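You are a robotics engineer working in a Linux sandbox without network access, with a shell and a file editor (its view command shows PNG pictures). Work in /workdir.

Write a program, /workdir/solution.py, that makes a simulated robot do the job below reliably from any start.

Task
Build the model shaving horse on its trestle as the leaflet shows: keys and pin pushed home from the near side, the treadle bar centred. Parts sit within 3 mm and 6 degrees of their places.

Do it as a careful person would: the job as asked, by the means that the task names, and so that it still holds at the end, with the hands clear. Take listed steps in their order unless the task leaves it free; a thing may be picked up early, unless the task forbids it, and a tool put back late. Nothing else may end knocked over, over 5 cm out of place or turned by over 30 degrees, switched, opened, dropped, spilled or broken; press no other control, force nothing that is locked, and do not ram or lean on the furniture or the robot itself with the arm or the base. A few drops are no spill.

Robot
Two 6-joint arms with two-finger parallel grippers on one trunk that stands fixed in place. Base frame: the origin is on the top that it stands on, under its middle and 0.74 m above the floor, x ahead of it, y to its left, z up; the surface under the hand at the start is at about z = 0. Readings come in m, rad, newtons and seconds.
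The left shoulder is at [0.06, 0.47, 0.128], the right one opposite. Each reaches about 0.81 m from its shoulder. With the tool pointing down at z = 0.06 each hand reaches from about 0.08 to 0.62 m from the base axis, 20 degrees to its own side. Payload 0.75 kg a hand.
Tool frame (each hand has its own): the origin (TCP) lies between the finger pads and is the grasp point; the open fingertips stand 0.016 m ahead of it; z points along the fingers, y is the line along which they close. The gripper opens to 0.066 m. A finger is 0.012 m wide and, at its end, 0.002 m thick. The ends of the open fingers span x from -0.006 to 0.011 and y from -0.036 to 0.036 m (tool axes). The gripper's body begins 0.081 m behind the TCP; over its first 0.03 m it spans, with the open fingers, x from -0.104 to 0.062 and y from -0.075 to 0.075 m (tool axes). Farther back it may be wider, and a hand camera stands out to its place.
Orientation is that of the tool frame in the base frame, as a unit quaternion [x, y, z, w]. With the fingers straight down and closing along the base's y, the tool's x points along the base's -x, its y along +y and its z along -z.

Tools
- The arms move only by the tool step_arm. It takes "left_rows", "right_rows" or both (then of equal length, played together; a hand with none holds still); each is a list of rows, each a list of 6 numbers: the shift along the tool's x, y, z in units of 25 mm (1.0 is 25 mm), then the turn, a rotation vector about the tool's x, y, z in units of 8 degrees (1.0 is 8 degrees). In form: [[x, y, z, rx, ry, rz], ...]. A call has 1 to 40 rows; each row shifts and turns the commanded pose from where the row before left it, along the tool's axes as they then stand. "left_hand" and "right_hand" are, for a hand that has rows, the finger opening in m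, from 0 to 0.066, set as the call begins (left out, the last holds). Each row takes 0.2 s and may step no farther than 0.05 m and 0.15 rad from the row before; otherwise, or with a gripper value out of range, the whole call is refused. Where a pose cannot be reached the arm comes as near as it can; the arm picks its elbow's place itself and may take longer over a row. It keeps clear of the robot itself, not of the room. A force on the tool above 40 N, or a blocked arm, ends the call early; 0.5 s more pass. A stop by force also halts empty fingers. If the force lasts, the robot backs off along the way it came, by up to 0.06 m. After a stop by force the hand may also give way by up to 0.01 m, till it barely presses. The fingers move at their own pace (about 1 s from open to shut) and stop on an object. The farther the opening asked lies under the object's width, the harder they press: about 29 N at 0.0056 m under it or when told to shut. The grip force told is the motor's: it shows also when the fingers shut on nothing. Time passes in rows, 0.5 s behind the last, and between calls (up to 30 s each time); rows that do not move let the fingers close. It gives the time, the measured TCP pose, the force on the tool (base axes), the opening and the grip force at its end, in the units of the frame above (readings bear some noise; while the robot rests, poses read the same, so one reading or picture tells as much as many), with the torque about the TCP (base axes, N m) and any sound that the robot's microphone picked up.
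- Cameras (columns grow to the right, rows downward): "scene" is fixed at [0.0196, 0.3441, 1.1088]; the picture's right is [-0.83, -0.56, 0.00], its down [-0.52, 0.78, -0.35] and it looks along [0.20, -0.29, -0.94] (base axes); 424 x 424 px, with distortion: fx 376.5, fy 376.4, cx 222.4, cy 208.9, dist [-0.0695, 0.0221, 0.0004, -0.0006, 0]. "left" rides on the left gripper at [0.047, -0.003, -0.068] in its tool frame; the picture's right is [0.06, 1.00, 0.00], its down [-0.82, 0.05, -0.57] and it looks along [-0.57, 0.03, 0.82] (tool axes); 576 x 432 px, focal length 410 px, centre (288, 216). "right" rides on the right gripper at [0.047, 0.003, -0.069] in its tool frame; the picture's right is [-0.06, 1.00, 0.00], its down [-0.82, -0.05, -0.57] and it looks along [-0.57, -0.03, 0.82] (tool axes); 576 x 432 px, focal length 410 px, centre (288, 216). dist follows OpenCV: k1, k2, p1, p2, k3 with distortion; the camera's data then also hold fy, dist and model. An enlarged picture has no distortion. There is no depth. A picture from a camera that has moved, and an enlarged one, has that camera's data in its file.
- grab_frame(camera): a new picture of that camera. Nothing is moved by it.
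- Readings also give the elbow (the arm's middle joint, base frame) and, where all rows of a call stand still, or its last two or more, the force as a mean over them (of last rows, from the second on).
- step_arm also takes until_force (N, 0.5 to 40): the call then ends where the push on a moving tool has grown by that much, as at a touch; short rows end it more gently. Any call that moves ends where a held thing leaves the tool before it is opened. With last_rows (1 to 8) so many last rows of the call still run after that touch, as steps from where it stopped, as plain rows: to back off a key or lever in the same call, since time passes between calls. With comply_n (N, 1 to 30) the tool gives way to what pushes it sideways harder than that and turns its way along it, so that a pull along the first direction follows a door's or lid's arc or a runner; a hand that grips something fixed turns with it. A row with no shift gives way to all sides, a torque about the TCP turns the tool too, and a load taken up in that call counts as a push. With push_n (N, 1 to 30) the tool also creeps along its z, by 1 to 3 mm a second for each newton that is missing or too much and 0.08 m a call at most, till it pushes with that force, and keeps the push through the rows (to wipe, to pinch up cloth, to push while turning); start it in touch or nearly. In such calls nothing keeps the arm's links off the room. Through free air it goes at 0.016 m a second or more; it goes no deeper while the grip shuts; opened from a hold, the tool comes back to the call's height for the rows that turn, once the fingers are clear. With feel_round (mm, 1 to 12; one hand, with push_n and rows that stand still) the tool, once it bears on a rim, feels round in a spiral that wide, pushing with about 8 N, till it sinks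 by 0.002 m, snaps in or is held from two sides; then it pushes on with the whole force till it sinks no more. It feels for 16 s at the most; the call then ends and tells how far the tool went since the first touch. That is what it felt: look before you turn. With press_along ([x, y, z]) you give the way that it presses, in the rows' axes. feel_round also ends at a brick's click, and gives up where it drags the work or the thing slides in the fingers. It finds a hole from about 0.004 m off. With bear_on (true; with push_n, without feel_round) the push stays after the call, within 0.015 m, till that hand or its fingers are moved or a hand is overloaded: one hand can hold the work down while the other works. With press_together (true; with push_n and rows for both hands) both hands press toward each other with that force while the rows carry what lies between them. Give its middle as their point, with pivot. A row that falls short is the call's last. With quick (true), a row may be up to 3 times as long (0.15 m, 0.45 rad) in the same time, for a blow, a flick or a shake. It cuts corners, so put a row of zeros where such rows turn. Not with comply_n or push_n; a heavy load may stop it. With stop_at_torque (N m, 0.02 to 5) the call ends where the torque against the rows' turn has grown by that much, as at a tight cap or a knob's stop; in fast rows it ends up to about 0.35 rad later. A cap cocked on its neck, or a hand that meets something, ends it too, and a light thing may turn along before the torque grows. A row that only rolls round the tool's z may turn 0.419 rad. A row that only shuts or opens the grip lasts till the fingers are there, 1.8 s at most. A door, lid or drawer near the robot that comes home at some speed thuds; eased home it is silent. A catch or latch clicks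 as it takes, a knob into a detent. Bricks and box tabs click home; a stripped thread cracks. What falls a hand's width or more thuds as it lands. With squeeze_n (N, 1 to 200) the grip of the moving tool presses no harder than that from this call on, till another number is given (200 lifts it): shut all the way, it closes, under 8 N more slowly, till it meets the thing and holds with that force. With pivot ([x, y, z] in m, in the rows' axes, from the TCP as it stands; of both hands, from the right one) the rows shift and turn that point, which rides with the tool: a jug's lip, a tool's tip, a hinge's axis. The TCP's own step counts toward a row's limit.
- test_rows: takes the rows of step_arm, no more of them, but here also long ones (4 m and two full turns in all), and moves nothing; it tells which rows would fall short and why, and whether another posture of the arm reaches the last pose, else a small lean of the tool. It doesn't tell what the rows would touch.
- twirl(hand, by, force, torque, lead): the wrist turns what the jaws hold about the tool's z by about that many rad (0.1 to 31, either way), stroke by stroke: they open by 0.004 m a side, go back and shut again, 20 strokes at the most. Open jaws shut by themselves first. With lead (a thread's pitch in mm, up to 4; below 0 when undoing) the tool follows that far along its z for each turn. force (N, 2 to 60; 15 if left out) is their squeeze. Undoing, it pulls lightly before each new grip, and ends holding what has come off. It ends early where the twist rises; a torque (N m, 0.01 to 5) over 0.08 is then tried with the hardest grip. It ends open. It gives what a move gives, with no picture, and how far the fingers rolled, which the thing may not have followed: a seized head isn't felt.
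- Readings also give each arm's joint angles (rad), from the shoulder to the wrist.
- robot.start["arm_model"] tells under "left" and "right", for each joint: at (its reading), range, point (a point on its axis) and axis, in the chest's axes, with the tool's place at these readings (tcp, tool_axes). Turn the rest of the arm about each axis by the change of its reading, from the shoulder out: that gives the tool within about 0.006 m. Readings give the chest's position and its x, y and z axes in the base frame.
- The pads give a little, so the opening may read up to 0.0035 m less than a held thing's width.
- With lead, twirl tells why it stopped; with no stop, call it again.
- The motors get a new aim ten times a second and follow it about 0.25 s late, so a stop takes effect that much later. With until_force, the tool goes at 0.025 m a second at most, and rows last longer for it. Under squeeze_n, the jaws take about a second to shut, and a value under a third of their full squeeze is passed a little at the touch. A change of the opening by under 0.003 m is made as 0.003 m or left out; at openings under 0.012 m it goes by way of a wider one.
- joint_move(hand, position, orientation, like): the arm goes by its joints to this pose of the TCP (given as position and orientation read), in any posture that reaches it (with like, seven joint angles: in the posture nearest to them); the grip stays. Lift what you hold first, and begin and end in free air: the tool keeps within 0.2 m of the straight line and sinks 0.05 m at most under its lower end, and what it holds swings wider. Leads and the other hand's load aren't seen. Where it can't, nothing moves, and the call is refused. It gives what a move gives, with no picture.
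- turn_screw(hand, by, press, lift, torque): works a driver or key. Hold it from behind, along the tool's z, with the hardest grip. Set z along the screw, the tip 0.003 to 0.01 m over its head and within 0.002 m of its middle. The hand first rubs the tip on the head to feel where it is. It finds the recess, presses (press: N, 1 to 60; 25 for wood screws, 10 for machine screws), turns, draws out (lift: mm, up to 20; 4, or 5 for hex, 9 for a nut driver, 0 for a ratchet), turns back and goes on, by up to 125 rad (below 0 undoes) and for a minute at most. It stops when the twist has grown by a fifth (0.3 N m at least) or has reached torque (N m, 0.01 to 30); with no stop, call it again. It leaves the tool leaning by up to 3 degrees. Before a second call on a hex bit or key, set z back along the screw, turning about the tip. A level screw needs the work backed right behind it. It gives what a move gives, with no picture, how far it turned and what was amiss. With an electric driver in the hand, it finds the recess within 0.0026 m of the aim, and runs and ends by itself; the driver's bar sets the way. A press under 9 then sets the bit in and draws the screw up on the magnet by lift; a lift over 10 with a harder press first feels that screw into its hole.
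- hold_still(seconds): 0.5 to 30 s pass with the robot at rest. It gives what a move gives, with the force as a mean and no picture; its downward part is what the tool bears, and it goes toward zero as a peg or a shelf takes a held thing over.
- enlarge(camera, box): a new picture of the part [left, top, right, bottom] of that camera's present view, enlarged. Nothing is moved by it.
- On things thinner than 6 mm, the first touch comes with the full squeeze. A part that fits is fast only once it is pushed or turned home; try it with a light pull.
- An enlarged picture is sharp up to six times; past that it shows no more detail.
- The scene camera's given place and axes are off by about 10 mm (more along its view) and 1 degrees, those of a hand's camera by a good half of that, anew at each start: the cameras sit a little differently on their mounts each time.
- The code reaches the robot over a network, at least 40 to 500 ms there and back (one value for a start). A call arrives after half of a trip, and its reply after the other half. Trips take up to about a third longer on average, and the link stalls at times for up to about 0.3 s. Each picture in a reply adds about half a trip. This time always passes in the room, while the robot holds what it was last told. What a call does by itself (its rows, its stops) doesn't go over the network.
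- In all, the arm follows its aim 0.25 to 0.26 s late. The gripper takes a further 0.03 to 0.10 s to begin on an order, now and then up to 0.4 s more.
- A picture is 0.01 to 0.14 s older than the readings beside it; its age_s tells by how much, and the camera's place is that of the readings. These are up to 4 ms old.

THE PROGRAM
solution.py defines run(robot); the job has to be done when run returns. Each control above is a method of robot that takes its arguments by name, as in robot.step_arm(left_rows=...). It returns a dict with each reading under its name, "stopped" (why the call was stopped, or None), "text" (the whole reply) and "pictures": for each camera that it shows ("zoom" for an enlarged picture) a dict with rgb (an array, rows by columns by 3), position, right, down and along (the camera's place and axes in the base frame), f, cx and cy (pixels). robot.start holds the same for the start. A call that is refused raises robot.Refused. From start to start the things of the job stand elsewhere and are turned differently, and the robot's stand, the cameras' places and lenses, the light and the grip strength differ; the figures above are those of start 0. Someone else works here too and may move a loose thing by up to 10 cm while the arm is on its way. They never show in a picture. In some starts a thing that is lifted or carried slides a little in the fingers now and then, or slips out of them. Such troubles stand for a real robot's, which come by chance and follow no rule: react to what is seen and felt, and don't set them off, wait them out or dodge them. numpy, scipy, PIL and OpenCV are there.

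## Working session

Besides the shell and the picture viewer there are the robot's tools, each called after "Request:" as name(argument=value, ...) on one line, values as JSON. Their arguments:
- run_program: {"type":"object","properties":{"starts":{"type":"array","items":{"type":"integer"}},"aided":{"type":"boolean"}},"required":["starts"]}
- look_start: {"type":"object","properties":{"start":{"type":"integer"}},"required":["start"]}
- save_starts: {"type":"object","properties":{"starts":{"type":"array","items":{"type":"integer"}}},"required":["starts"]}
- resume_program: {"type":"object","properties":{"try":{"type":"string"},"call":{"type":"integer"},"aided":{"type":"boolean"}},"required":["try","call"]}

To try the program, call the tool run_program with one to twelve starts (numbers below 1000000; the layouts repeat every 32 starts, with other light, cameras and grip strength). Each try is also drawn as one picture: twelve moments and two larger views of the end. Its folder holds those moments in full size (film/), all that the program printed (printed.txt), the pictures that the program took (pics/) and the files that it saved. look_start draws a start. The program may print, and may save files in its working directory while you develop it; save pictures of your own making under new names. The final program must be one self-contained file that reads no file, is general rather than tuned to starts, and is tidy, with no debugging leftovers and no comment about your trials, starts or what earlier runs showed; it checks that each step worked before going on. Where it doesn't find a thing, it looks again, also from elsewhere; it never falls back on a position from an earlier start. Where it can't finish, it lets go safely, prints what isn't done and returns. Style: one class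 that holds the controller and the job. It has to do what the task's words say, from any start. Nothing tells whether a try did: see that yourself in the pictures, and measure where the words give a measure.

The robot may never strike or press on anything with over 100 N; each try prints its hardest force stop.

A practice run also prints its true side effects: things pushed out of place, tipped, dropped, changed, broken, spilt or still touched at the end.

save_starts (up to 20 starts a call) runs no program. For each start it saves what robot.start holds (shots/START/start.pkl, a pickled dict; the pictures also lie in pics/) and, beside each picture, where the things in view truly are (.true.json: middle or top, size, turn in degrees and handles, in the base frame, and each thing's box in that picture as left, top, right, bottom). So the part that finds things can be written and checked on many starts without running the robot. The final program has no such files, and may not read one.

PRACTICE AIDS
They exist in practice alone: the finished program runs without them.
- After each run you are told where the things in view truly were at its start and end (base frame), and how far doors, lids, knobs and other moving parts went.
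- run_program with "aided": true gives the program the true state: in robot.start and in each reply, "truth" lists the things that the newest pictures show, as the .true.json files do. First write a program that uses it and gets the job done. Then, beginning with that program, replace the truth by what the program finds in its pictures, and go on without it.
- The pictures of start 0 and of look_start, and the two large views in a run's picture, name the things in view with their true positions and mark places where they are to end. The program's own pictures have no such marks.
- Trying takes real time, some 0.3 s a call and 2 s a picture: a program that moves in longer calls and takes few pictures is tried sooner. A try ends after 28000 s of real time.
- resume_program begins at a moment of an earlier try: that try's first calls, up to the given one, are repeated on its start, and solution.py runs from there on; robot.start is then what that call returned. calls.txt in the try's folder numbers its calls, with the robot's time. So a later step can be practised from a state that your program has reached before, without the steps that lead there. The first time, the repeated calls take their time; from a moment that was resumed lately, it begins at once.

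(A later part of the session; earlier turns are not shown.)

View /tmp/m.png

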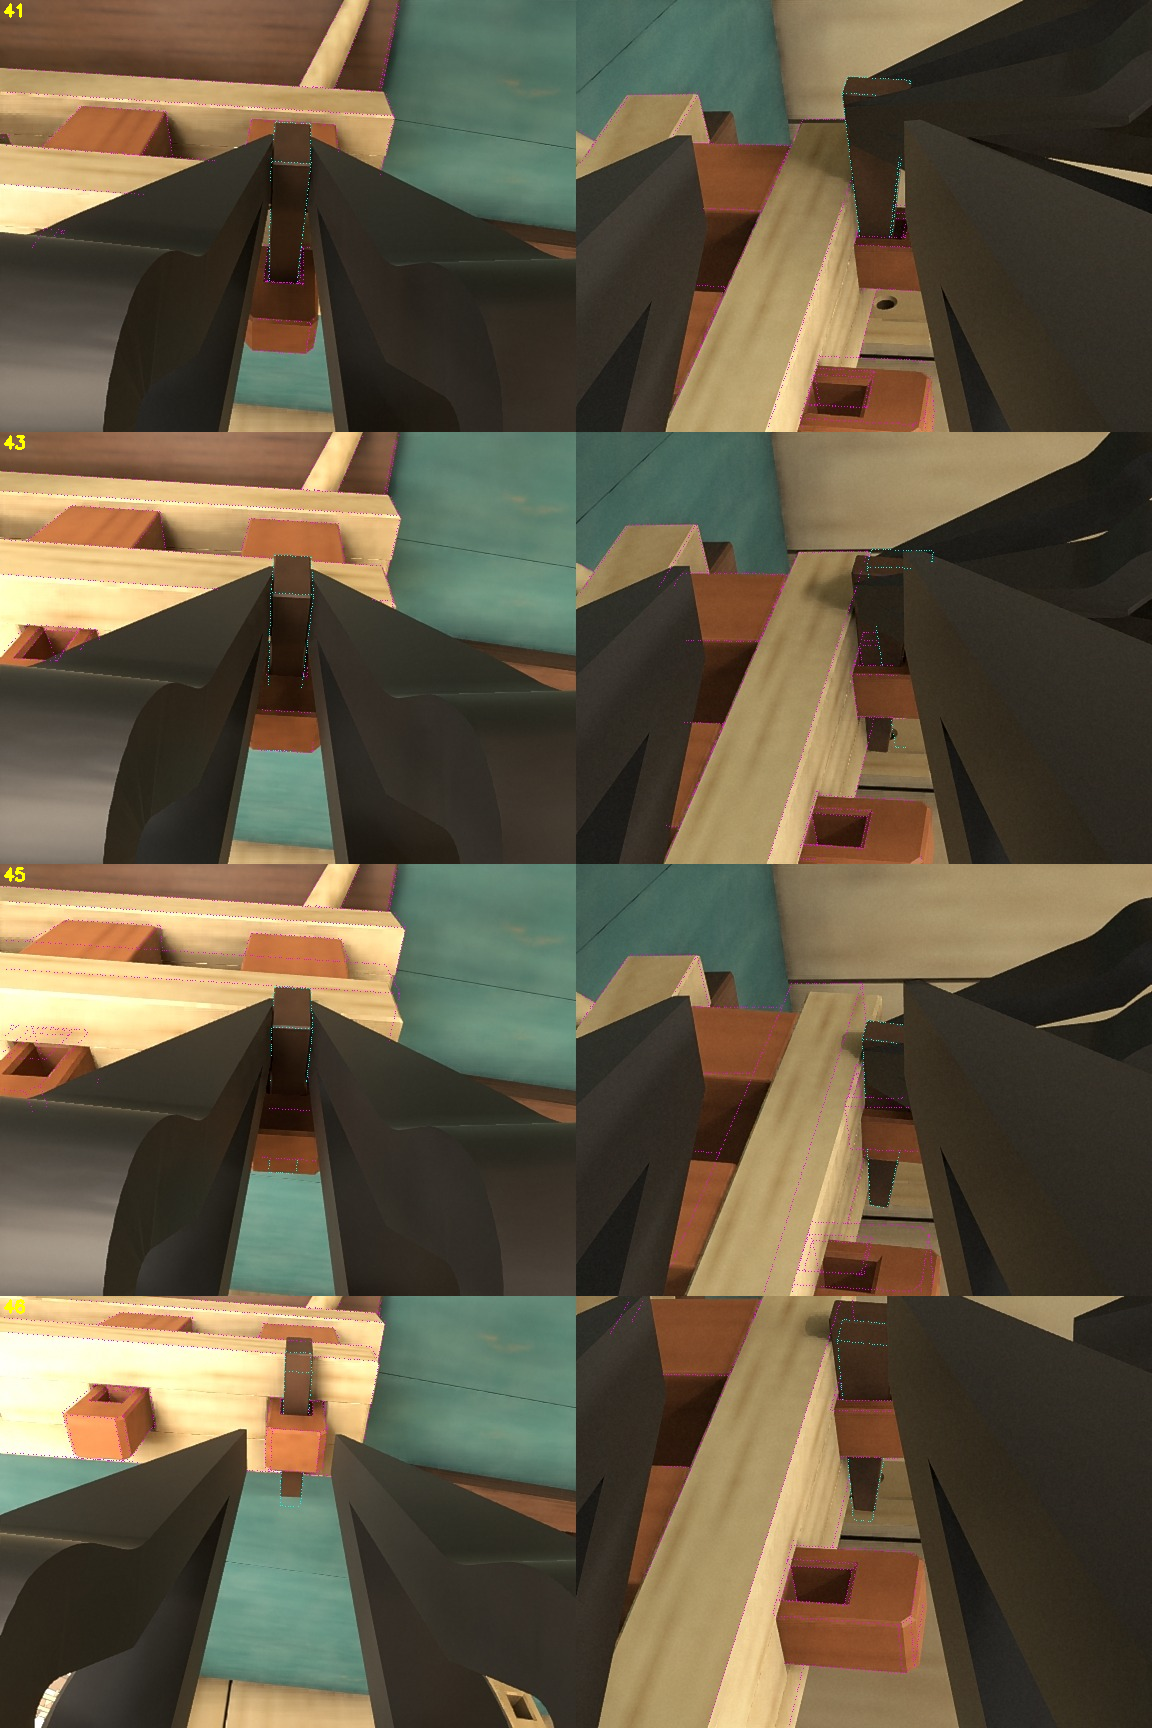

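```bash
cd /workdir && ./lg 024 390 440 "depth|grip|cam|insert" | head -40; echo; ./lg 024 625 693 | grep -v glide
```

```text
391 fit_camera R #58 sh 0.58 [-4.6 -2.5 -1.][0.2 -0.8 -0.3] 
392 > insert L
394 fit_grip sh 0.99 gap 7.0 [0.2 -0.1 1.7][0. -0.5 -0.3]#59 
394 fit_camera L sh 0.74 [1.5 0.2 0.1][-0.1 -0.2 -0.4] 
394 depth 49.9 off [-2.5 0. 5.1] ang [-1.1 0.1 -0.4] 
397 depth 39.2 off [-0.5 0. 4.4] ang [0.9 -0.4 0.2] 
400 depth 38.9 off [-0.3 0. 1.8] ang [0.7 -0.2 0.1] 
403 depth 40.2 off [-0.9 0. 0.7] ang [0.1 -0.5 0.4] 
406 depth 39.5 off [-1.1 0. -0.] ang [-0. -0.7 0.] 
409 depth 41.0 off [-1. 0. -0.] ang [0. -0.7 0.2] 
412 depth 39.5 off [-0.9 0. -0.5] ang [-0.1 -0.6 0.4] 
415 depth 40.9 off [0.4 0. 0.7] ang [-0.1 -0.5 -0.1] 
418 depth 31.1 off [-4.3 -0. -1.5] ang [0.6 -0.2 -0.1] 
421 fit_camera L sh 0.75 [-4.1 -4.6 -1.2][-0.5 0.2 0.2] 
421 fit_camera R sh 0.71 [-10.5 0.7 -16.6][0.5 -5.1 -0.3] 
421 depth 26.7 off [5.2 0. -2.7] ang [-3.2 -0.6 0.3] 
424 fit_camera L sh 0.76 [6. 3.4 -0.9][0.1 0. -0.2] 
424 fit_camera R sh 0.65 [6.4 1.3 5.5][0.2 1.5 -0.1] 
424 depth 25.1 off [-2. -0. -0.3] ang [-0.4 0. 0.] 
427 fit_camera L #74 sh 0.58 [-4.3 -4.7 4.1][-1.9 0.7 0.7] 
427 fit_camera R sh 0.68 [-10.2 -0.5 -14.3][0.2 -3.7 0.] 
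427 depth 19.2 off [6.1 0. 3.] ang [-2. -2.2 0.1] 
430 fit_camera L sh 0.66 [3.9 -1.7 -0.2][1. -2. -0.5] 
430 fit_camera False R #77 sh 0.42 [0. 0. 0.][-0. -0. -0.] 
430 < insert False (38s)
430 depth 22.4 off [5.6 0. 1.5] ang [1.2 0.6 -1.2] 
434 fit_camera R sh 0.65 [-2.2 -1.8 -0.9][0.5 0. -0.2] 
435 > insert L
437 fit_camera L sh 0.74 [0.6 0.1 0.1][-0.1 -0.1 -0.5] 
437 depth 50.6 off [2.2 -0. 11.8] ang [0.8 0.2 -0.5] 
440 depth 40.1 off [2.4 -0. 5.1] ang [1.4 -0.4 1.1] 

625 === checkpoint 625 lever
625 > inspect lever:loose@[44.5 31.3 0.6]
628 locate #135 sh 0.86 col 0.93 m 119 d [0.2 -0.1 0.][0. 0.1 1.4] arm [-0.4 0.2 -0.6][-0.1 -0.1 -0.1] 
628 locate #136 sh 0.83 col 0.93 m 105 d [0.5 -0.2 -0.][0. 0. 1.3] arm [-0.5 0.2 0.1][0. 0.1 -0.1] 
630 < inspect 
630 plan lever:loose@[44.5 31.3 0.6] L cost 0.7 at [0. 0. 172.] z [-0. 0.4 -0.9] w 14 side 1 end 0 
630 > pick L lever:loose@[44.5 31.3 0.6]
633 locate #137 sh 0.78 col 0.00 m 52 d [-0.6 0.5 0.1][0.1 -0. -0.7] arm [0.6 -0.4 -2.3][-0.4 -0.1 0.1] 
633 < pick False 
634 === checkpoint 634 lever
634 > search lever:lost@[44.5 31.3 0.6]
639 find lever:loose@[44.4 31.3 0.7] 
639 < search 
639 > inspect lever:loose@[44.4 31.3 0.7]
642 locate #138 sh 0.85 col 0.93 m 119 d [0.3 -0.3 0.][0.1 0.1 0.2] arm [-0.4 0.4 -0.2][-0.1 -0. 0.] 
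642 locate #139 sh 0.82 col 0.93 m 104 d [0.4 -0.3 0.][0.1 0.1 0.1] arm [-0.6 0.5 -0.3][-0.1 -0.2 0.] 
644 < inspect 
644 plan lever:loose@[44.4 31.3 0.7] L cost 0.6 at [0. 0. 172.] z [0. -0.4 -0.9] w 14 side 1 end 0 
644 > pick L lever:loose@[44.4 31.3 0.7]
647 locate #140 sh 0.84 col 0.44 m 63 d [-0.3 0.5 0.1][-0. -0. -1.] arm [0.3 -0.5 -2.4][0.1 0.1 0.1] 
649 approach L left [4.1 -1.8 -4.1][-0.1 0.4 -0.3] 
650 approach L left [1. -0.8 -1.6][-0.1 0.2 0.] 
652 locate #141 sh 0.77 col -0.00 m 87 d [0.3 0. -0.][-0.1 -0.2 -0.4] arm [0. -0.1 0.5][0.2 0.7 0.] 
654 < pick False 
655 === checkpoint 655 lever
655 > search lever:lost@[44.4 31.3 0.7]
660 find lever:loose@[44.4 31.3 0.7] 
660 < search (6s)
660 > inspect lever:loose@[44.4 31.3 0.7]
663 locate #142 sh 0.85 col 0.92 m 119 d [0.5 -0.3 -0.][0. 0.1 -0.2] arm [-0.6 0.3 0.1][-0. -0.1 0.] 
663 locate #143 sh 0.82 col 0.93 m 102 d [0.5 -0.3 -0.][0. 0. -0.] arm [-0.6 0.3 0.2][0. 0. 0.] 
665 < inspect 
665 plan lever:loose@[44.5 31.3 0.7] L cost 0.7 at [0. 0. 172.] z [0. -0.5 -0.9] w 14 side 1 end 0 
665 > pick L lever:loose@[44.5 31.3 0.7]
668 locate #144 sh 0.88 col 0.15 m 147 d [-0.1 0.4 0.][0.1 -0. -0.6] arm [0.2 -0.2 -1.3][-0.3 0. 0.1] 
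668 < pick False 
669 === checkpoint 669 lever
669 > search lever:lost@[44.5 31.3 0.7]
674 find lever:loose@[44.2 31.3 0.7] 
674 < search 
674 > inspect lever:loose@[44.2 31.3 0.7]
677 locate #145 sh 0.85 col 0.93 m 117 d [0.3 -0.2 -0.][0. -0.1 -0.2] arm [-0.1 0.3 0.9][-0.1 0.3 0.1] 
677 locate #146 sh 0.81 col 0.93 m 100 d [0.3 -0.2 -0.][0.1 -0. -0.4] arm [-0.2 0.3 0.7][-0.2 0.2 0.1] 
679 < inspect 
679 plan lever:loose@[44.3 31.3 0.7] L cost 0.9 at [-3.5 0. 178.1] z [-0. 0.5 -0.9] w 14 side 1 end 0 
679 > pick L lever:loose@[44.3 31.3 0.7]
682 locate #147 sh 0.87 col 0.97 m 87 d [-0.3 0.2 0.][-0.1 -0.1 -1.] arm [0.4 -0.3 -1.3][0.1 0.2 0.1] 
684 approach L left [3.7 -1.6 -6.5][0.3 0.6 -0.3] 
685 approach L left [0.7 -0.6 -1.8][0. -0. 0.] 
687 locate #148 sh 0.89 col 0.94 m 147 d [0. -0. -0.][-0.2 -0. -0.3] arm [-0. -0.2 0.2][0.6 0. 0.] 
691 fit_grip sh 0.88 gap 13.2 [-1.1 -0.6 0.3][0.2 -0.4 -0.2]#149 
691 < pick (8s)
693 look_on eye [-11.6 -6.9 10.6] (8s)
```

```bash
cd /workdir && ./lg 024 693 821 "depth|grip|cam|insert|A |fit_all"; ls runs/024_start3/pics | wc -l; ls runs/024_start3/pics | tail -3
```

```text
694 fit_camera R sh 0.79 [-2.7 -3. 0.][-0.2 -0.1 0.3] 
695 > insert L
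697 fit_camera L sh 0.88 [-2.4 -1.6 -0.6][0.1 -0. 0.] 
697 A #150 sh 0.82/0.81 [155. 0.][50. 388.] arm [-0.2 -0.4 -0.1][0. -0. 0.] 
697 depth 165.0 off [-2.7 -3.6 -0.] ang [0.9 0.3 0.4] 
700 A #151 sh 0.82/0.81 [157. 19.][55. 385.] arm [-0.2 -1.1 0.2][0. -0.1 0.1] 
700 depth 155.3 off [-1.3 -0.4 -0.] ang [0.6 0.1 0.4] 
703 A #152 sh 0.81/0.73 [155. 17.][63. 359.] arm [0.2 0.5 1.1][0. 0.1 0.1] 
703 depth 147.4 off [-4.9 -1.4 0.] ang [0.7 0.5 0.5] 
706 A #153 sh 0.80/0.75 [155. 29.][61. 350.] arm [-0.1 -0.3 0.4][0.1 -0. 0.] 
706 depth 144.1 off [-1.1 0. -0.] ang [0.3 -0.1 0.5] 
709 A #154 sh 0.81/0.74 [156. 24.][60. 351.] arm [-0. 0.3 -0.2][-0.1 0.1 0.] 
709 depth 143.7 off [-1.9 -1.3 0.] ang [0.2 0.2 0.2] 
712 A #155 sh 0.81/0.73 [153. 26.][63. 350.] arm [0. -0. -0.][0. -0.1 -0.] 
712 depth 142.0 off [-0.4 0.3 -0.] ang [0. 0.3 0.] 
715 A #156 sh 0.82/0.78 [158. 26.][63. 354.] arm [0.2 -0. 0.6][0.1 0.2 0.] 
715 depth 133.3 off [-0.1 0.7 -0.] ang [0.1 0.1 0.2] 
718 A #157 sh 0.83/0.78 [154. 36.][93. 360.] arm [-0.5 0.3 -1.][-0.2 -0.2 -0.1] 
718 depth 101.8 off [-0.3 0.8 0.] ang [0.2 -0.3 0.7] 
721 A #158 sh 0.84/0.79 [155. 39.][99. 342.] arm [0.1 0.7 -0.6][-0.1 -0.1 -0.2] 
721 depth 90.5 off [-0.6 0.5 0.] ang [-0.1 -0.4 0.4] 
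724 A #159 sh 0.85/0.83 [148. 37.][94. 342.] arm [0.8 0.3 -1.][-0.1 0.2 -0.1] 
724 depth 91.1 off [0.3 0.3 0.] ang [-0.3 -0.2 -0.1] 
727 A #160 sh 0.83/0.79 [150. 34.][100. 343.] arm [-0.6 -0.3 0.2][0. -0.2 0.] 
727 depth 85.3 off [0.6 0.7 0.] ang [0.1 -0.6 0.1] 
731 A #161 sh 0.84/0.80 [148. 36.][99. 346.] arm [0.6 0.3 -0.1][-0. 0.2 0.] 
731 depth 91.8 off [0.6 0.4 0.] ang [-0. -0.1 0.3] 
734 A #162 sh 0.84/0.81 [159. 38.][98. 340.] arm [-0. -0.1 -0.][-0. -0. -0.] 
734 depth 91.1 off [-1.1 0.4 0.] ang [-0.1 0.1 -0.1] 
737 A #163 sh 0.84/0.80 [156. 38.][94. 339.] arm [0.1 0.3 0.][-0. 0. -0.1] 
737 depth 91.3 off [0.3 0.3 0.] ang [-0.1 -0.1 -0.1] 
740 A #164 sh 0.83/0.79 [142. 33.][104. 337.] arm [-1. -0.5 0.7][0.1 -0.2 0.] 
740 depth 84.1 off [0.9 0.9 0.] ang [0.3 -0.3 0.1] 
743 A #165 sh 0.83/0.80 [158. 45.][115. 342.] arm [0.1 -0.1 -0.2][0. 0. 0.] 
743 depth 69.6 off [-0.7 1. 0.] ang [0.4 0. 0.] 
746 A #166 sh 0.84/0.83 [160. 34.][128. 335.] arm [-0. 0.2 -0.3][0. 0.2 0.1] 
746 depth 56.6 off [-0.2 0.7 0.] ang [0.1 -0.1 0.4] 
749 A #167 sh 0.85/0.83 [160. 35.][137. 340.] arm [-0.1 -0. 0.][-0. 0.1 0.] 
749 depth 39.8 off [-0.5 0.6 0.] ang [0.1 0.1 0.1] 
752 A #168 sh 0.83/0.78 [160. 40.][133. 340.] arm [0.2 -0.1 -0.1][-0. -0.1 -0.1] 
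752 depth 24.5 off [-0.4 0.7 0.] ang [-0. -0. 0.2] 
755 A #169 sh 0.82/0.75 [150. 58.][139. 337.] arm [-0. -0.1 -0.1][-0. 0.2 0.2] 
755 depth 9.8 off [-0. -0.2 0.] ang [-0.4 -0.1 0.4] 
758 fit_grip sh 0.80 gap 13.2 [4.6 -0. -2.8][0.3 1.8 0.5]#170 
758 A #171 sh 0.82/0.76 [154. 85.][133. 333.] arm [-0. 0.3 0.8][-0.5 -0.2 0.2] 
758 depth 0.8 off [0.6 -0.1 0.] ang [-0.1 0.5 -0.3] 
758 < insert (54s)
758 depth 0.8 off [0.6 -0.1 0.] ang [-0.1 0.5 -0.3] 
764 A #172 sh 0.82/0.75 [95. 51.][190. 135.] arm [0.3 -0.9 -0.8][0.5 0.1 -0.3] 
764 depth 0.0 off [-0. 0.6 0.] ang [0.2 0. 0.] 
764 depth 0.0 off [-0. 0.6 0.] ang [0.2 0. 0.] 
778 fit_grip sh 0.81 gap 13.4 [0. 0.1 0.4][-0.1 -0.8 -0.3]#177 
781 fit_camera L sh 0.71 [-3.2 -2.1 -1.3][-0.3 0.1 0.3] 
782 > insert R
784 fit_grip sh 0.72 gap 13.4 [1.2 0. 3.][-2.1 5.5 0.7]#178 
784 fit_camera R sh 0.73 [-2.7 -2.6 0.9][-0. -0.2 0.3] 
784 A #179 sh 0.77/0.71 [73. 72.][468. 620.] arm [0.2 0.9 0.5][-0.2 0.1 -0.2] 
784 depth 67.7 off [-0.3 -0. 3.3] ang [-4.9 1.7 2.6] 
787 fit_grip sh 0.76 gap 13.4 [0.9 0.2 -1.7][-0.2 0.1 0.1]#180 
787 A #181 sh 0.79/0.74 [79. 87.][449. 594.] arm [0.3 -0.1 -0.3][0.1 -0.1 0.1] 
787 depth 57.6 off [1.3 -0. 1.3] ang [0.4 -0. -0.3] 
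790 fit_grip sh 0.74 gap 13.4 [0.9 0.1 -1.6][-0.1 0.4 0.1]#182 
790 A #183 sh 0.79/0.74 [78. 88.][453. 597.] arm [0.3 -0.1 0.1][-0. 0.1 0.] 
790 depth 57.8 off [0.4 -0. 0.1] ang [0. 0.5 0.1] 
793 fit_grip sh 0.75 gap 13.4 [1.1 0.1 -1.5][-0. 0.7 0.2]#184 
793 A #185 sh 0.77/0.69 [82. 83.][434. 603.] arm [-0.4 -0.1 -0.6][0. -0.3 -0.] 
793 depth 50.1 off [0.2 -0. 0.5] ang [-0.1 0.2 0.2] 
796 A #186 sh 0.77/0.66 [63. 72.][486. 535.] arm [-0.1 0.1 0.][0. 0.1 0.] 
796 depth 36.0 off [0.7 -0. 0.8] ang [1. -0.2 -0.9] 
799 fit_grip sh 0.62 gap 13.4 [1.9 0.2 -1.3][0. 3.4 -0.1]#187 
799 A #188 sh 0.75/0.55 [64. 34.][497. 432.] arm [-0.3 -0.3 -0.3][-0.1 -0.3 -0.1] 
799 depth 24.0 off [-0.6 0. -0.9] ang [-1.9 -0.2 1.] 
802 fit_grip sh 0.58 gap 13.4 [1.4 0.2 -0.2][-0.1 2.7 0.3]#189 
802 A #190 sh 0.74/0.54 [59. 21.][478. 424.] arm [-0. 0.1 0.1][0.2 -0.1 -0.] 
802 depth 13.0 off [-1.3 0.1 -2.1] ang [-3.3 0.4 1.5] 
805 fit_grip sh 0.58 gap 13.4 [1. -0.1 0.5][0.2 2.5 0.4]#191 
805 A #192 sh 0.73/0.53 [57. 23.][470. 419.] arm [0.2 -0. 0.4][-0.1 0.4 0.] 
805 depth 13.8 off [-0.6 0.1 -2.] ang [-2.9 -0.3 0.8] 
808 fit_grip sh 0.55 gap 13.4 [1.4 -0.9 0.6][0.8 3.2 1.5]#193 
808 A #194 sh 0.67/0.53 [33. 29.][423. 336.] arm [-0.1 0.2 0.2][-0.1 0. 0.] 
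808 depth 1.2 off [-1.3 0. -3.] ang [-2.8 0.1 -0.7] 
811 fit_grip sh 0.58 gap 13.4 [2.9 0.1 -2.7][-0.1 3.5 -0.5]#195 
811 A #196 sh 0.72/0.49 [60. 4.][428. 427.] arm [-0. 0.1 0.1][0. -0.1 -0.1] 
811 depth 7.0 off [-0.9 0. -2.] ang [-4. 0.2 1.9] 
814 fit_grip sh 0.56 gap 13.6 [1.4 -0.4 2.1][0.2 4.1 0.1]#197 
814 A False #198 sh 0.28/0.53 [44. 14.][170. 153.] arm [0. 0. 0.][-0. -0. 0.] 
814 fit_camera False R #199 sh 0.42 [0. 0. 0.][-0. -0. 0.] 
814 fit_camera False L #200 sh 0.27 [0. 0. 0.][-0. 0. 0.] 
814 < insert False (31s)
814 depth -3.0 off [-3.8 -0. 1.5] ang [-3.5 0.1 2.1] 
820 A False #201 sh 0.52/0.28 [10. 10.][431. 228.] arm [0. 0. 0.][-0. 0. 0.] 
820 fit_camera R sh 0.64 [-0.9 -2.2 1.][-0.5 0.7 0.1] 
820 fit_camera L sh 0.64 [-3.3 -2.1 0.7][-0.5 0.4 0.7] 
820 A False #202 sh 0.67/0.33 [13. 16.][439. 437.] arm [0. 0. 0.][-0. 0. 0.] 
820 depth -2.1 off [-5.2 -0. 1.3] ang [-3.6 0.2 2.] 
1056
997_right.png
999_right.json
999_right.png
```

```bash
cd /workdir && ./lg 024 413 424; ./ov 024 1 68 69 71
```

```text
413 approach L left [0.6 0.5 -0.8][-0.1 -0.1 0.2] 
415 A #67 sh 0.77/0.78 [82. 79.][106. 403.] arm [0.3 0.3 0.1][-0.4 0. 0.1] 
415 depth 40.9 off [0.4 0. 0.7] ang [-0.1 -0.5 -0.1] 
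416 glide L by [9.8 1.1 -0.] left [0.1 0.8 0.2][0. -0.1 0.] 
418 A #68 sh 0.63/0.74 [79. 60.][112. 329.] arm [0.3 4.8 -2.6][0. 0.5 -0.] 
418 depth 31.1 off [-4.3 -0. -1.5] ang [0.6 -0.2 -0.1] 
419 glide L by [14.6 -2.7 0.9] left [4.2 0.9 -1.8][0.5 -0.5 -0.1] 
421 A False #69 sh 0.29/0.79 [62. 49.][17. 114.] arm [0. 0. 0.][0. 0. -0.] 
421 fit_camera L sh 0.75 [-4.1 -4.6 -1.2][-0.5 0.2 0.2] 
421 fit_camera R sh 0.71 [-10.5 0.7 -16.6][0.5 -5.1 -0.3] 
421 A #70 sh 0.73/0.60 [80. 18.][83. 441.] arm [-0.2 -0.8 -0.5][-0. 0.5 0.1] 
421 depth 26.7 off [5.2 0. -2.7] ang [-3.2 -0.6 0.3] 
422 approach L left [4.8 1.8 -0.4][0.1 -0.4 0.3] 
424 A False #71 sh 0.33/0.58 [81. 18.][70. 158.] arm [0. 0. 0.][0. 0. 0.] 
424 fit_camera L sh 0.76 [6. 3.4 -0.9][0.1 0. -0.2] 
424 fit_camera R sh 0.65 [6.4 1.3 5.5][0.2 1.5 -0.1] 
424 A #72 sh 0.69/0.67 [82. 30.][151. 378.] arm [0.8 1.1 -0.3][-0.2 0.3 -0.] 
424 depth 25.1 off [-2. -0. -0.3] ang [-0.4 0. 0.] 
```

View /tmp/m.png

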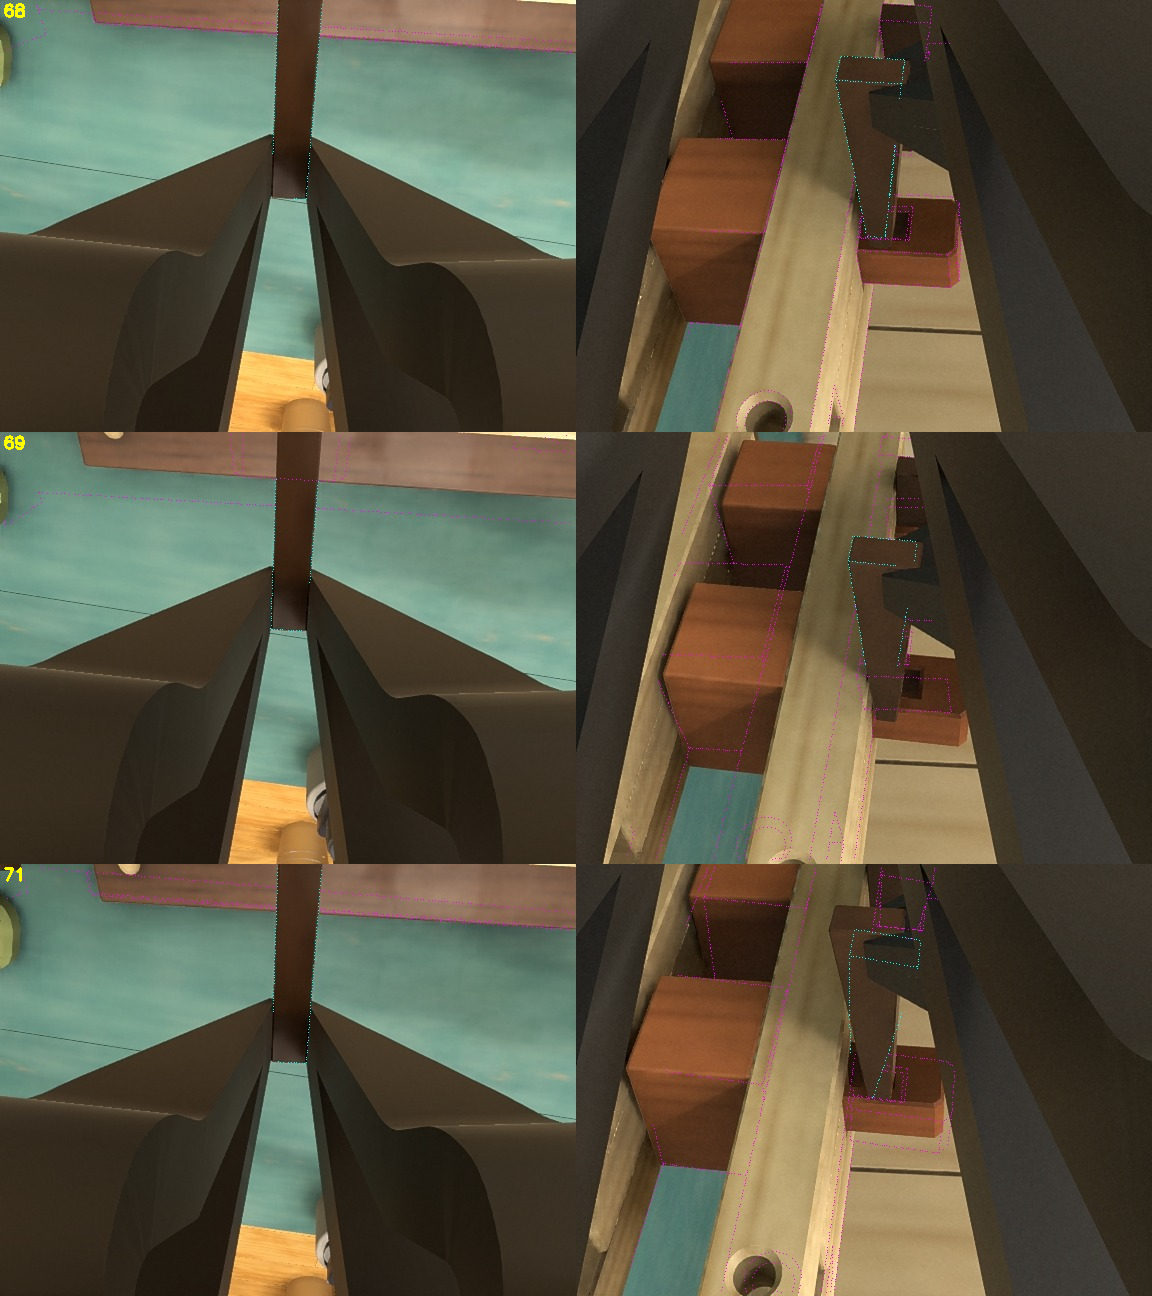

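```bash
cd /workdir && cat src/c_vision2.py | sed -n '1,110p'; ls runs/024_start3/pics | grep zoom.png | awk -F_ '{print $1}' | tr '\n' ' ' | cut -c1-900; grep -c . runs/024_start3/calls.txt; awk '$1<=680 && ($4=="enlarge"||$4=="grab_frame")' runs/024_start3/calls.txt | tail -22 | tr '\n' ';';  awk '$1<=680 && ($4=="enlarge"||$4=="grab_frame")' runs/024_start3/calls.txt | wc -l
```

```text
# ---------------------------------------------------------------- finding things by colour and outline

# Each stuff's colour against the table's, in the terms of log_colours, and its spreads.
STUFFS = {'table': ((0, 0, -0.1), (0.05, 0.04, 0.4)), 'maple': ((0.29, -0.25, 0.4), (0.045, 0.07, 0.38)),
          'cherry': ((0.53, -0.36, -0.2), (0.05, 0.08, 0.38)), 'walnut': ((0.47, -0.15, -0.45), (0.05, 0.075, 0.33)),
          'brass': ((0, -0.8, 0.15), (0.11, 0.25, 0.4)), 'leather': ((0, -0.37, 0.05), (0.04, 0.05, 0.25)),
          'dark': ((0.33, -0.08, -0.95), (0.04, 0.09, 0.35)), 'paper': ((0.35, -0.03, 0.6), (0.035, 0.06, 0.3))}


def log_colours(view):
    """Each pixel's purpleness, blueness and brightness; the first hardly changes with the light."""
    red, green, blue = cv2.split(np.log(cv2.GaussianBlur(view.rgb.astype(np.float32), (0, 0), 0.8) + 6))
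    return cv2.merge([red - green + 0.7 * (blue - green), blue - green, green])


def table_colour(views):
    """The colour of the table, which is the greenest large surface in some views."""
    colours = np.concatenate([log_colours(view)[::6, ::6].reshape(-1, 3) for view in views])
    return np.median(colours[colours[:, 0] < np.percentile(colours[:, 0], 10) + 0.1], 0)


def stuff_shares(view, table):
    """How likely each pixel is to show each stuff."""
    channels = cv2.split(log_colours(view) - np.float32(table))
    odds = {stuff: np.exp(-0.5 * sum(((channel - m) / s) ** 2 for channel, m, s in zip(channels, mean, spread)))
            / float(np.prod(spread)) for stuff, (mean, spread) in STUFFS.items()}
    total = sum(odds.values()) + 1
    return {stuff: each / total for stuff, each in odds.items()}


def scaled(view, scale, corner=(0, 0), size=None):
    """The lens of a view's picture when it is scaled and then cut from a corner."""
    return changed(view, focal=view.focal * scale, centre=(view.centre + 0.5) * scale - 0.5 - corner,
                   size=view.size * scale if size is None else size)


def sketch(view, model, frame):
    """A picture of a model in which each pixel holds the number of its stuff, from one on."""
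    canvas = np.zeros(view.size[::-1], np.uint8)
    for piece in model.pieces:
        pixels, depth = project(view, place(frame, piece.rings.reshape(-1, 3)))
        if piece.stuff and depth.max() > 0.02:
            cv2.fillConvexPoly(canvas, cv2.convexHull(np.int32(np.clip(pixels, -30000, 30000) * 16)),
                               1 + list(STUFFS).index(piece.stuff), shift=4)
    return canvas


def grown(mask, by):
    return cv2.dilate(mask.astype(np.uint8), cv2.getStructuringElement(cv2.MORPH_ELLIPSE, (2 * by + 1,) * 2)) > 0


def ground_points(view):
    """Where each pixel's ray meets the table's plane."""
    return point_at(view, np.mgrid[:view.size[0], :view.size[1]].T, 0.0)


def evidence(view, solids, limits):
    """For each stuff, where a view shows it and where another; left out is what solids cover or lies off limits."""
    ground = ground_points(view)[..., :2]
    covered = np.any((ground < limits[0]) | (ground > limits[1]), -1)
    for model, frame in [*solids, *view.blockers]:
        covered |= sketch(view, model, frame) > 0
    free = np.float32(~grown(covered, 3))
    shares = {stuff: share * free for stuff, share in stuff_shares(view, view.arm.table).items() if stuff != 'dark'}
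    known = sum(shares.values())
    return {stuff: cv2.merge([share, known - share]) for stuff, share in shares.items()}


def patches_of(view, signs, kind):
    """The middles of the patches in a view that could be part of a thing of some kind."""
    _, _, stats, middles = cv2.connectedComponentsWithStats(np.uint8(signs[kind.stuff][..., 0] > 0.5))
    points = point_at(view, middles[1:], 0.012)
    areas = stats[1:, cv2.CC_STAT_AREA] * (project(view, points)[1] / view.focal) ** 2
    whole = np.prod(np.sort(np.ptp(kind.model.corners, axis=0))[1:])
    return points[(areas > 0.06 * whole) & (areas < 3 * whole)]


def match_outline(view, signs, model, frames, slack):
    """Slide a model's outline, in each of some poses at one place, over a view's evidence.

    Gives for each pose the share of its area that is borne out, and where it then stands.
    """
    middle = place(frames, model.middle[None])[:, 0].mean(0)
    pixel, depth = project(view, middle)
    scale = min(1.0, 30 * depth / (model.radius * view.focal))
    half, slide = 44, int(slack * view.focal * scale / depth) + 1
    corner = np.round((pixel + 0.5) * scale) - half
    small = scaled(view, scale, corner, (2 * half, 2 * half))
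    cut = np.c_[np.eye(2), slide - corner]
    patches = {stuff: cv2.warpAffine(cv2.resize(signs[stuff], None, fx=scale, fy=scale, interpolation=cv2.INTER_AREA),
                                     cut, (2 * (half + slide),) * 2) for stuff in model.stuffs}
    own = sum(patch[..., 0] for patch in patches.values())
    results = []
    for frame in frames:
        drawn = sketch(small, model, frame)
        scores = -0.7 * cv2.matchTemplate(own, np.float32(grown(drawn, 4) & ~grown(drawn, 1)), cv2.TM_CCORR)
        for stuff, patch in patches.items():
            scores += cv2.matchTemplate(patch[..., 0] - patch[..., 1],
                                        np.float32(drawn == 1 + list(STUFFS).index(stuff)), cv2.TM_CCORR)
        _, score, _, where = cv2.minMaxLoc(scores)
        start = place(frame, model.middle)
        end = point_at(view, project(view, start)[0] + (np.array(where) - slide) / scale, start[2])
        results.append((score / max(np.count_nonzero(drawn), 1), shifted(frame, end - start)))
    return results


def turned_about_middle(model, frame, angles):
    middle = place(frame, model.middle)
211 226 229 232 235 238 241 244 248 251 257 262 264 290 300 302 329 331 349 353 356 359 362 365 368 371 374 377 383 388 390 420 422 439 442 445 448 451 454 457 460 463 466 469 472 476 479 483 486 489 492 495 498 502 506 509 512 516 519 522 526 529 532 535 539 542 546 550 553 556 576 585 587 615 617 633 636 639 642 645 648 651 654 657 660 664 667 670 673 679 683 685 698 700 719 721 734 736 751 755 758 761 764 767 770 773 776 779 782 785 789 792 795 798 801 804 807 810 813 816 822 827 840 843 846 849 852 855 858 861 864 867 870 873 880 
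1394
617 1258.0 s grab_frame;618 1258.4 s enlarge;623 1266.6 s grab_frame;624 1267.0 s enlarge;628 1280.7 s enlarge;630 1284.8 s enlarge;633 1294.5 s grab_frame;637 1303.7 s grab_frame;639 1310.0 s grab_frame;642 1316.6 s enlarge;644 1320.7 s enlarge;647 1328.1 s grab_frame;652 1336.6 s grab_frame;658 1351.8 s grab_frame;660 1358.2 s grab_frame;663 1365.3 s enlarge;665 1369.6 s enlarge;668 1379.6 s grab_frame;672 1390.1 s grab_frame;674 1396.6 s grab_frame;677 1403.3 s enlarge;679 1407.5 s enlarge;287
```

```bash
cd /workdir && wc -l src/*.py && ls runs | tail -5
```

```text
  232 src/a_geometry.py
  116 src/b_models.py
  174 src/c_vision.py
  160 src/c_vision2.py
  216 src/d_arm.py
  237 src/f_class.py
  212 src/g_survey.py
  125 src/h_plan.py
  124 src/i_measure.py
  223 src/j_work.py
 1819 total
020_start3
021_start36
022_start3
023_start3
024_start3
```

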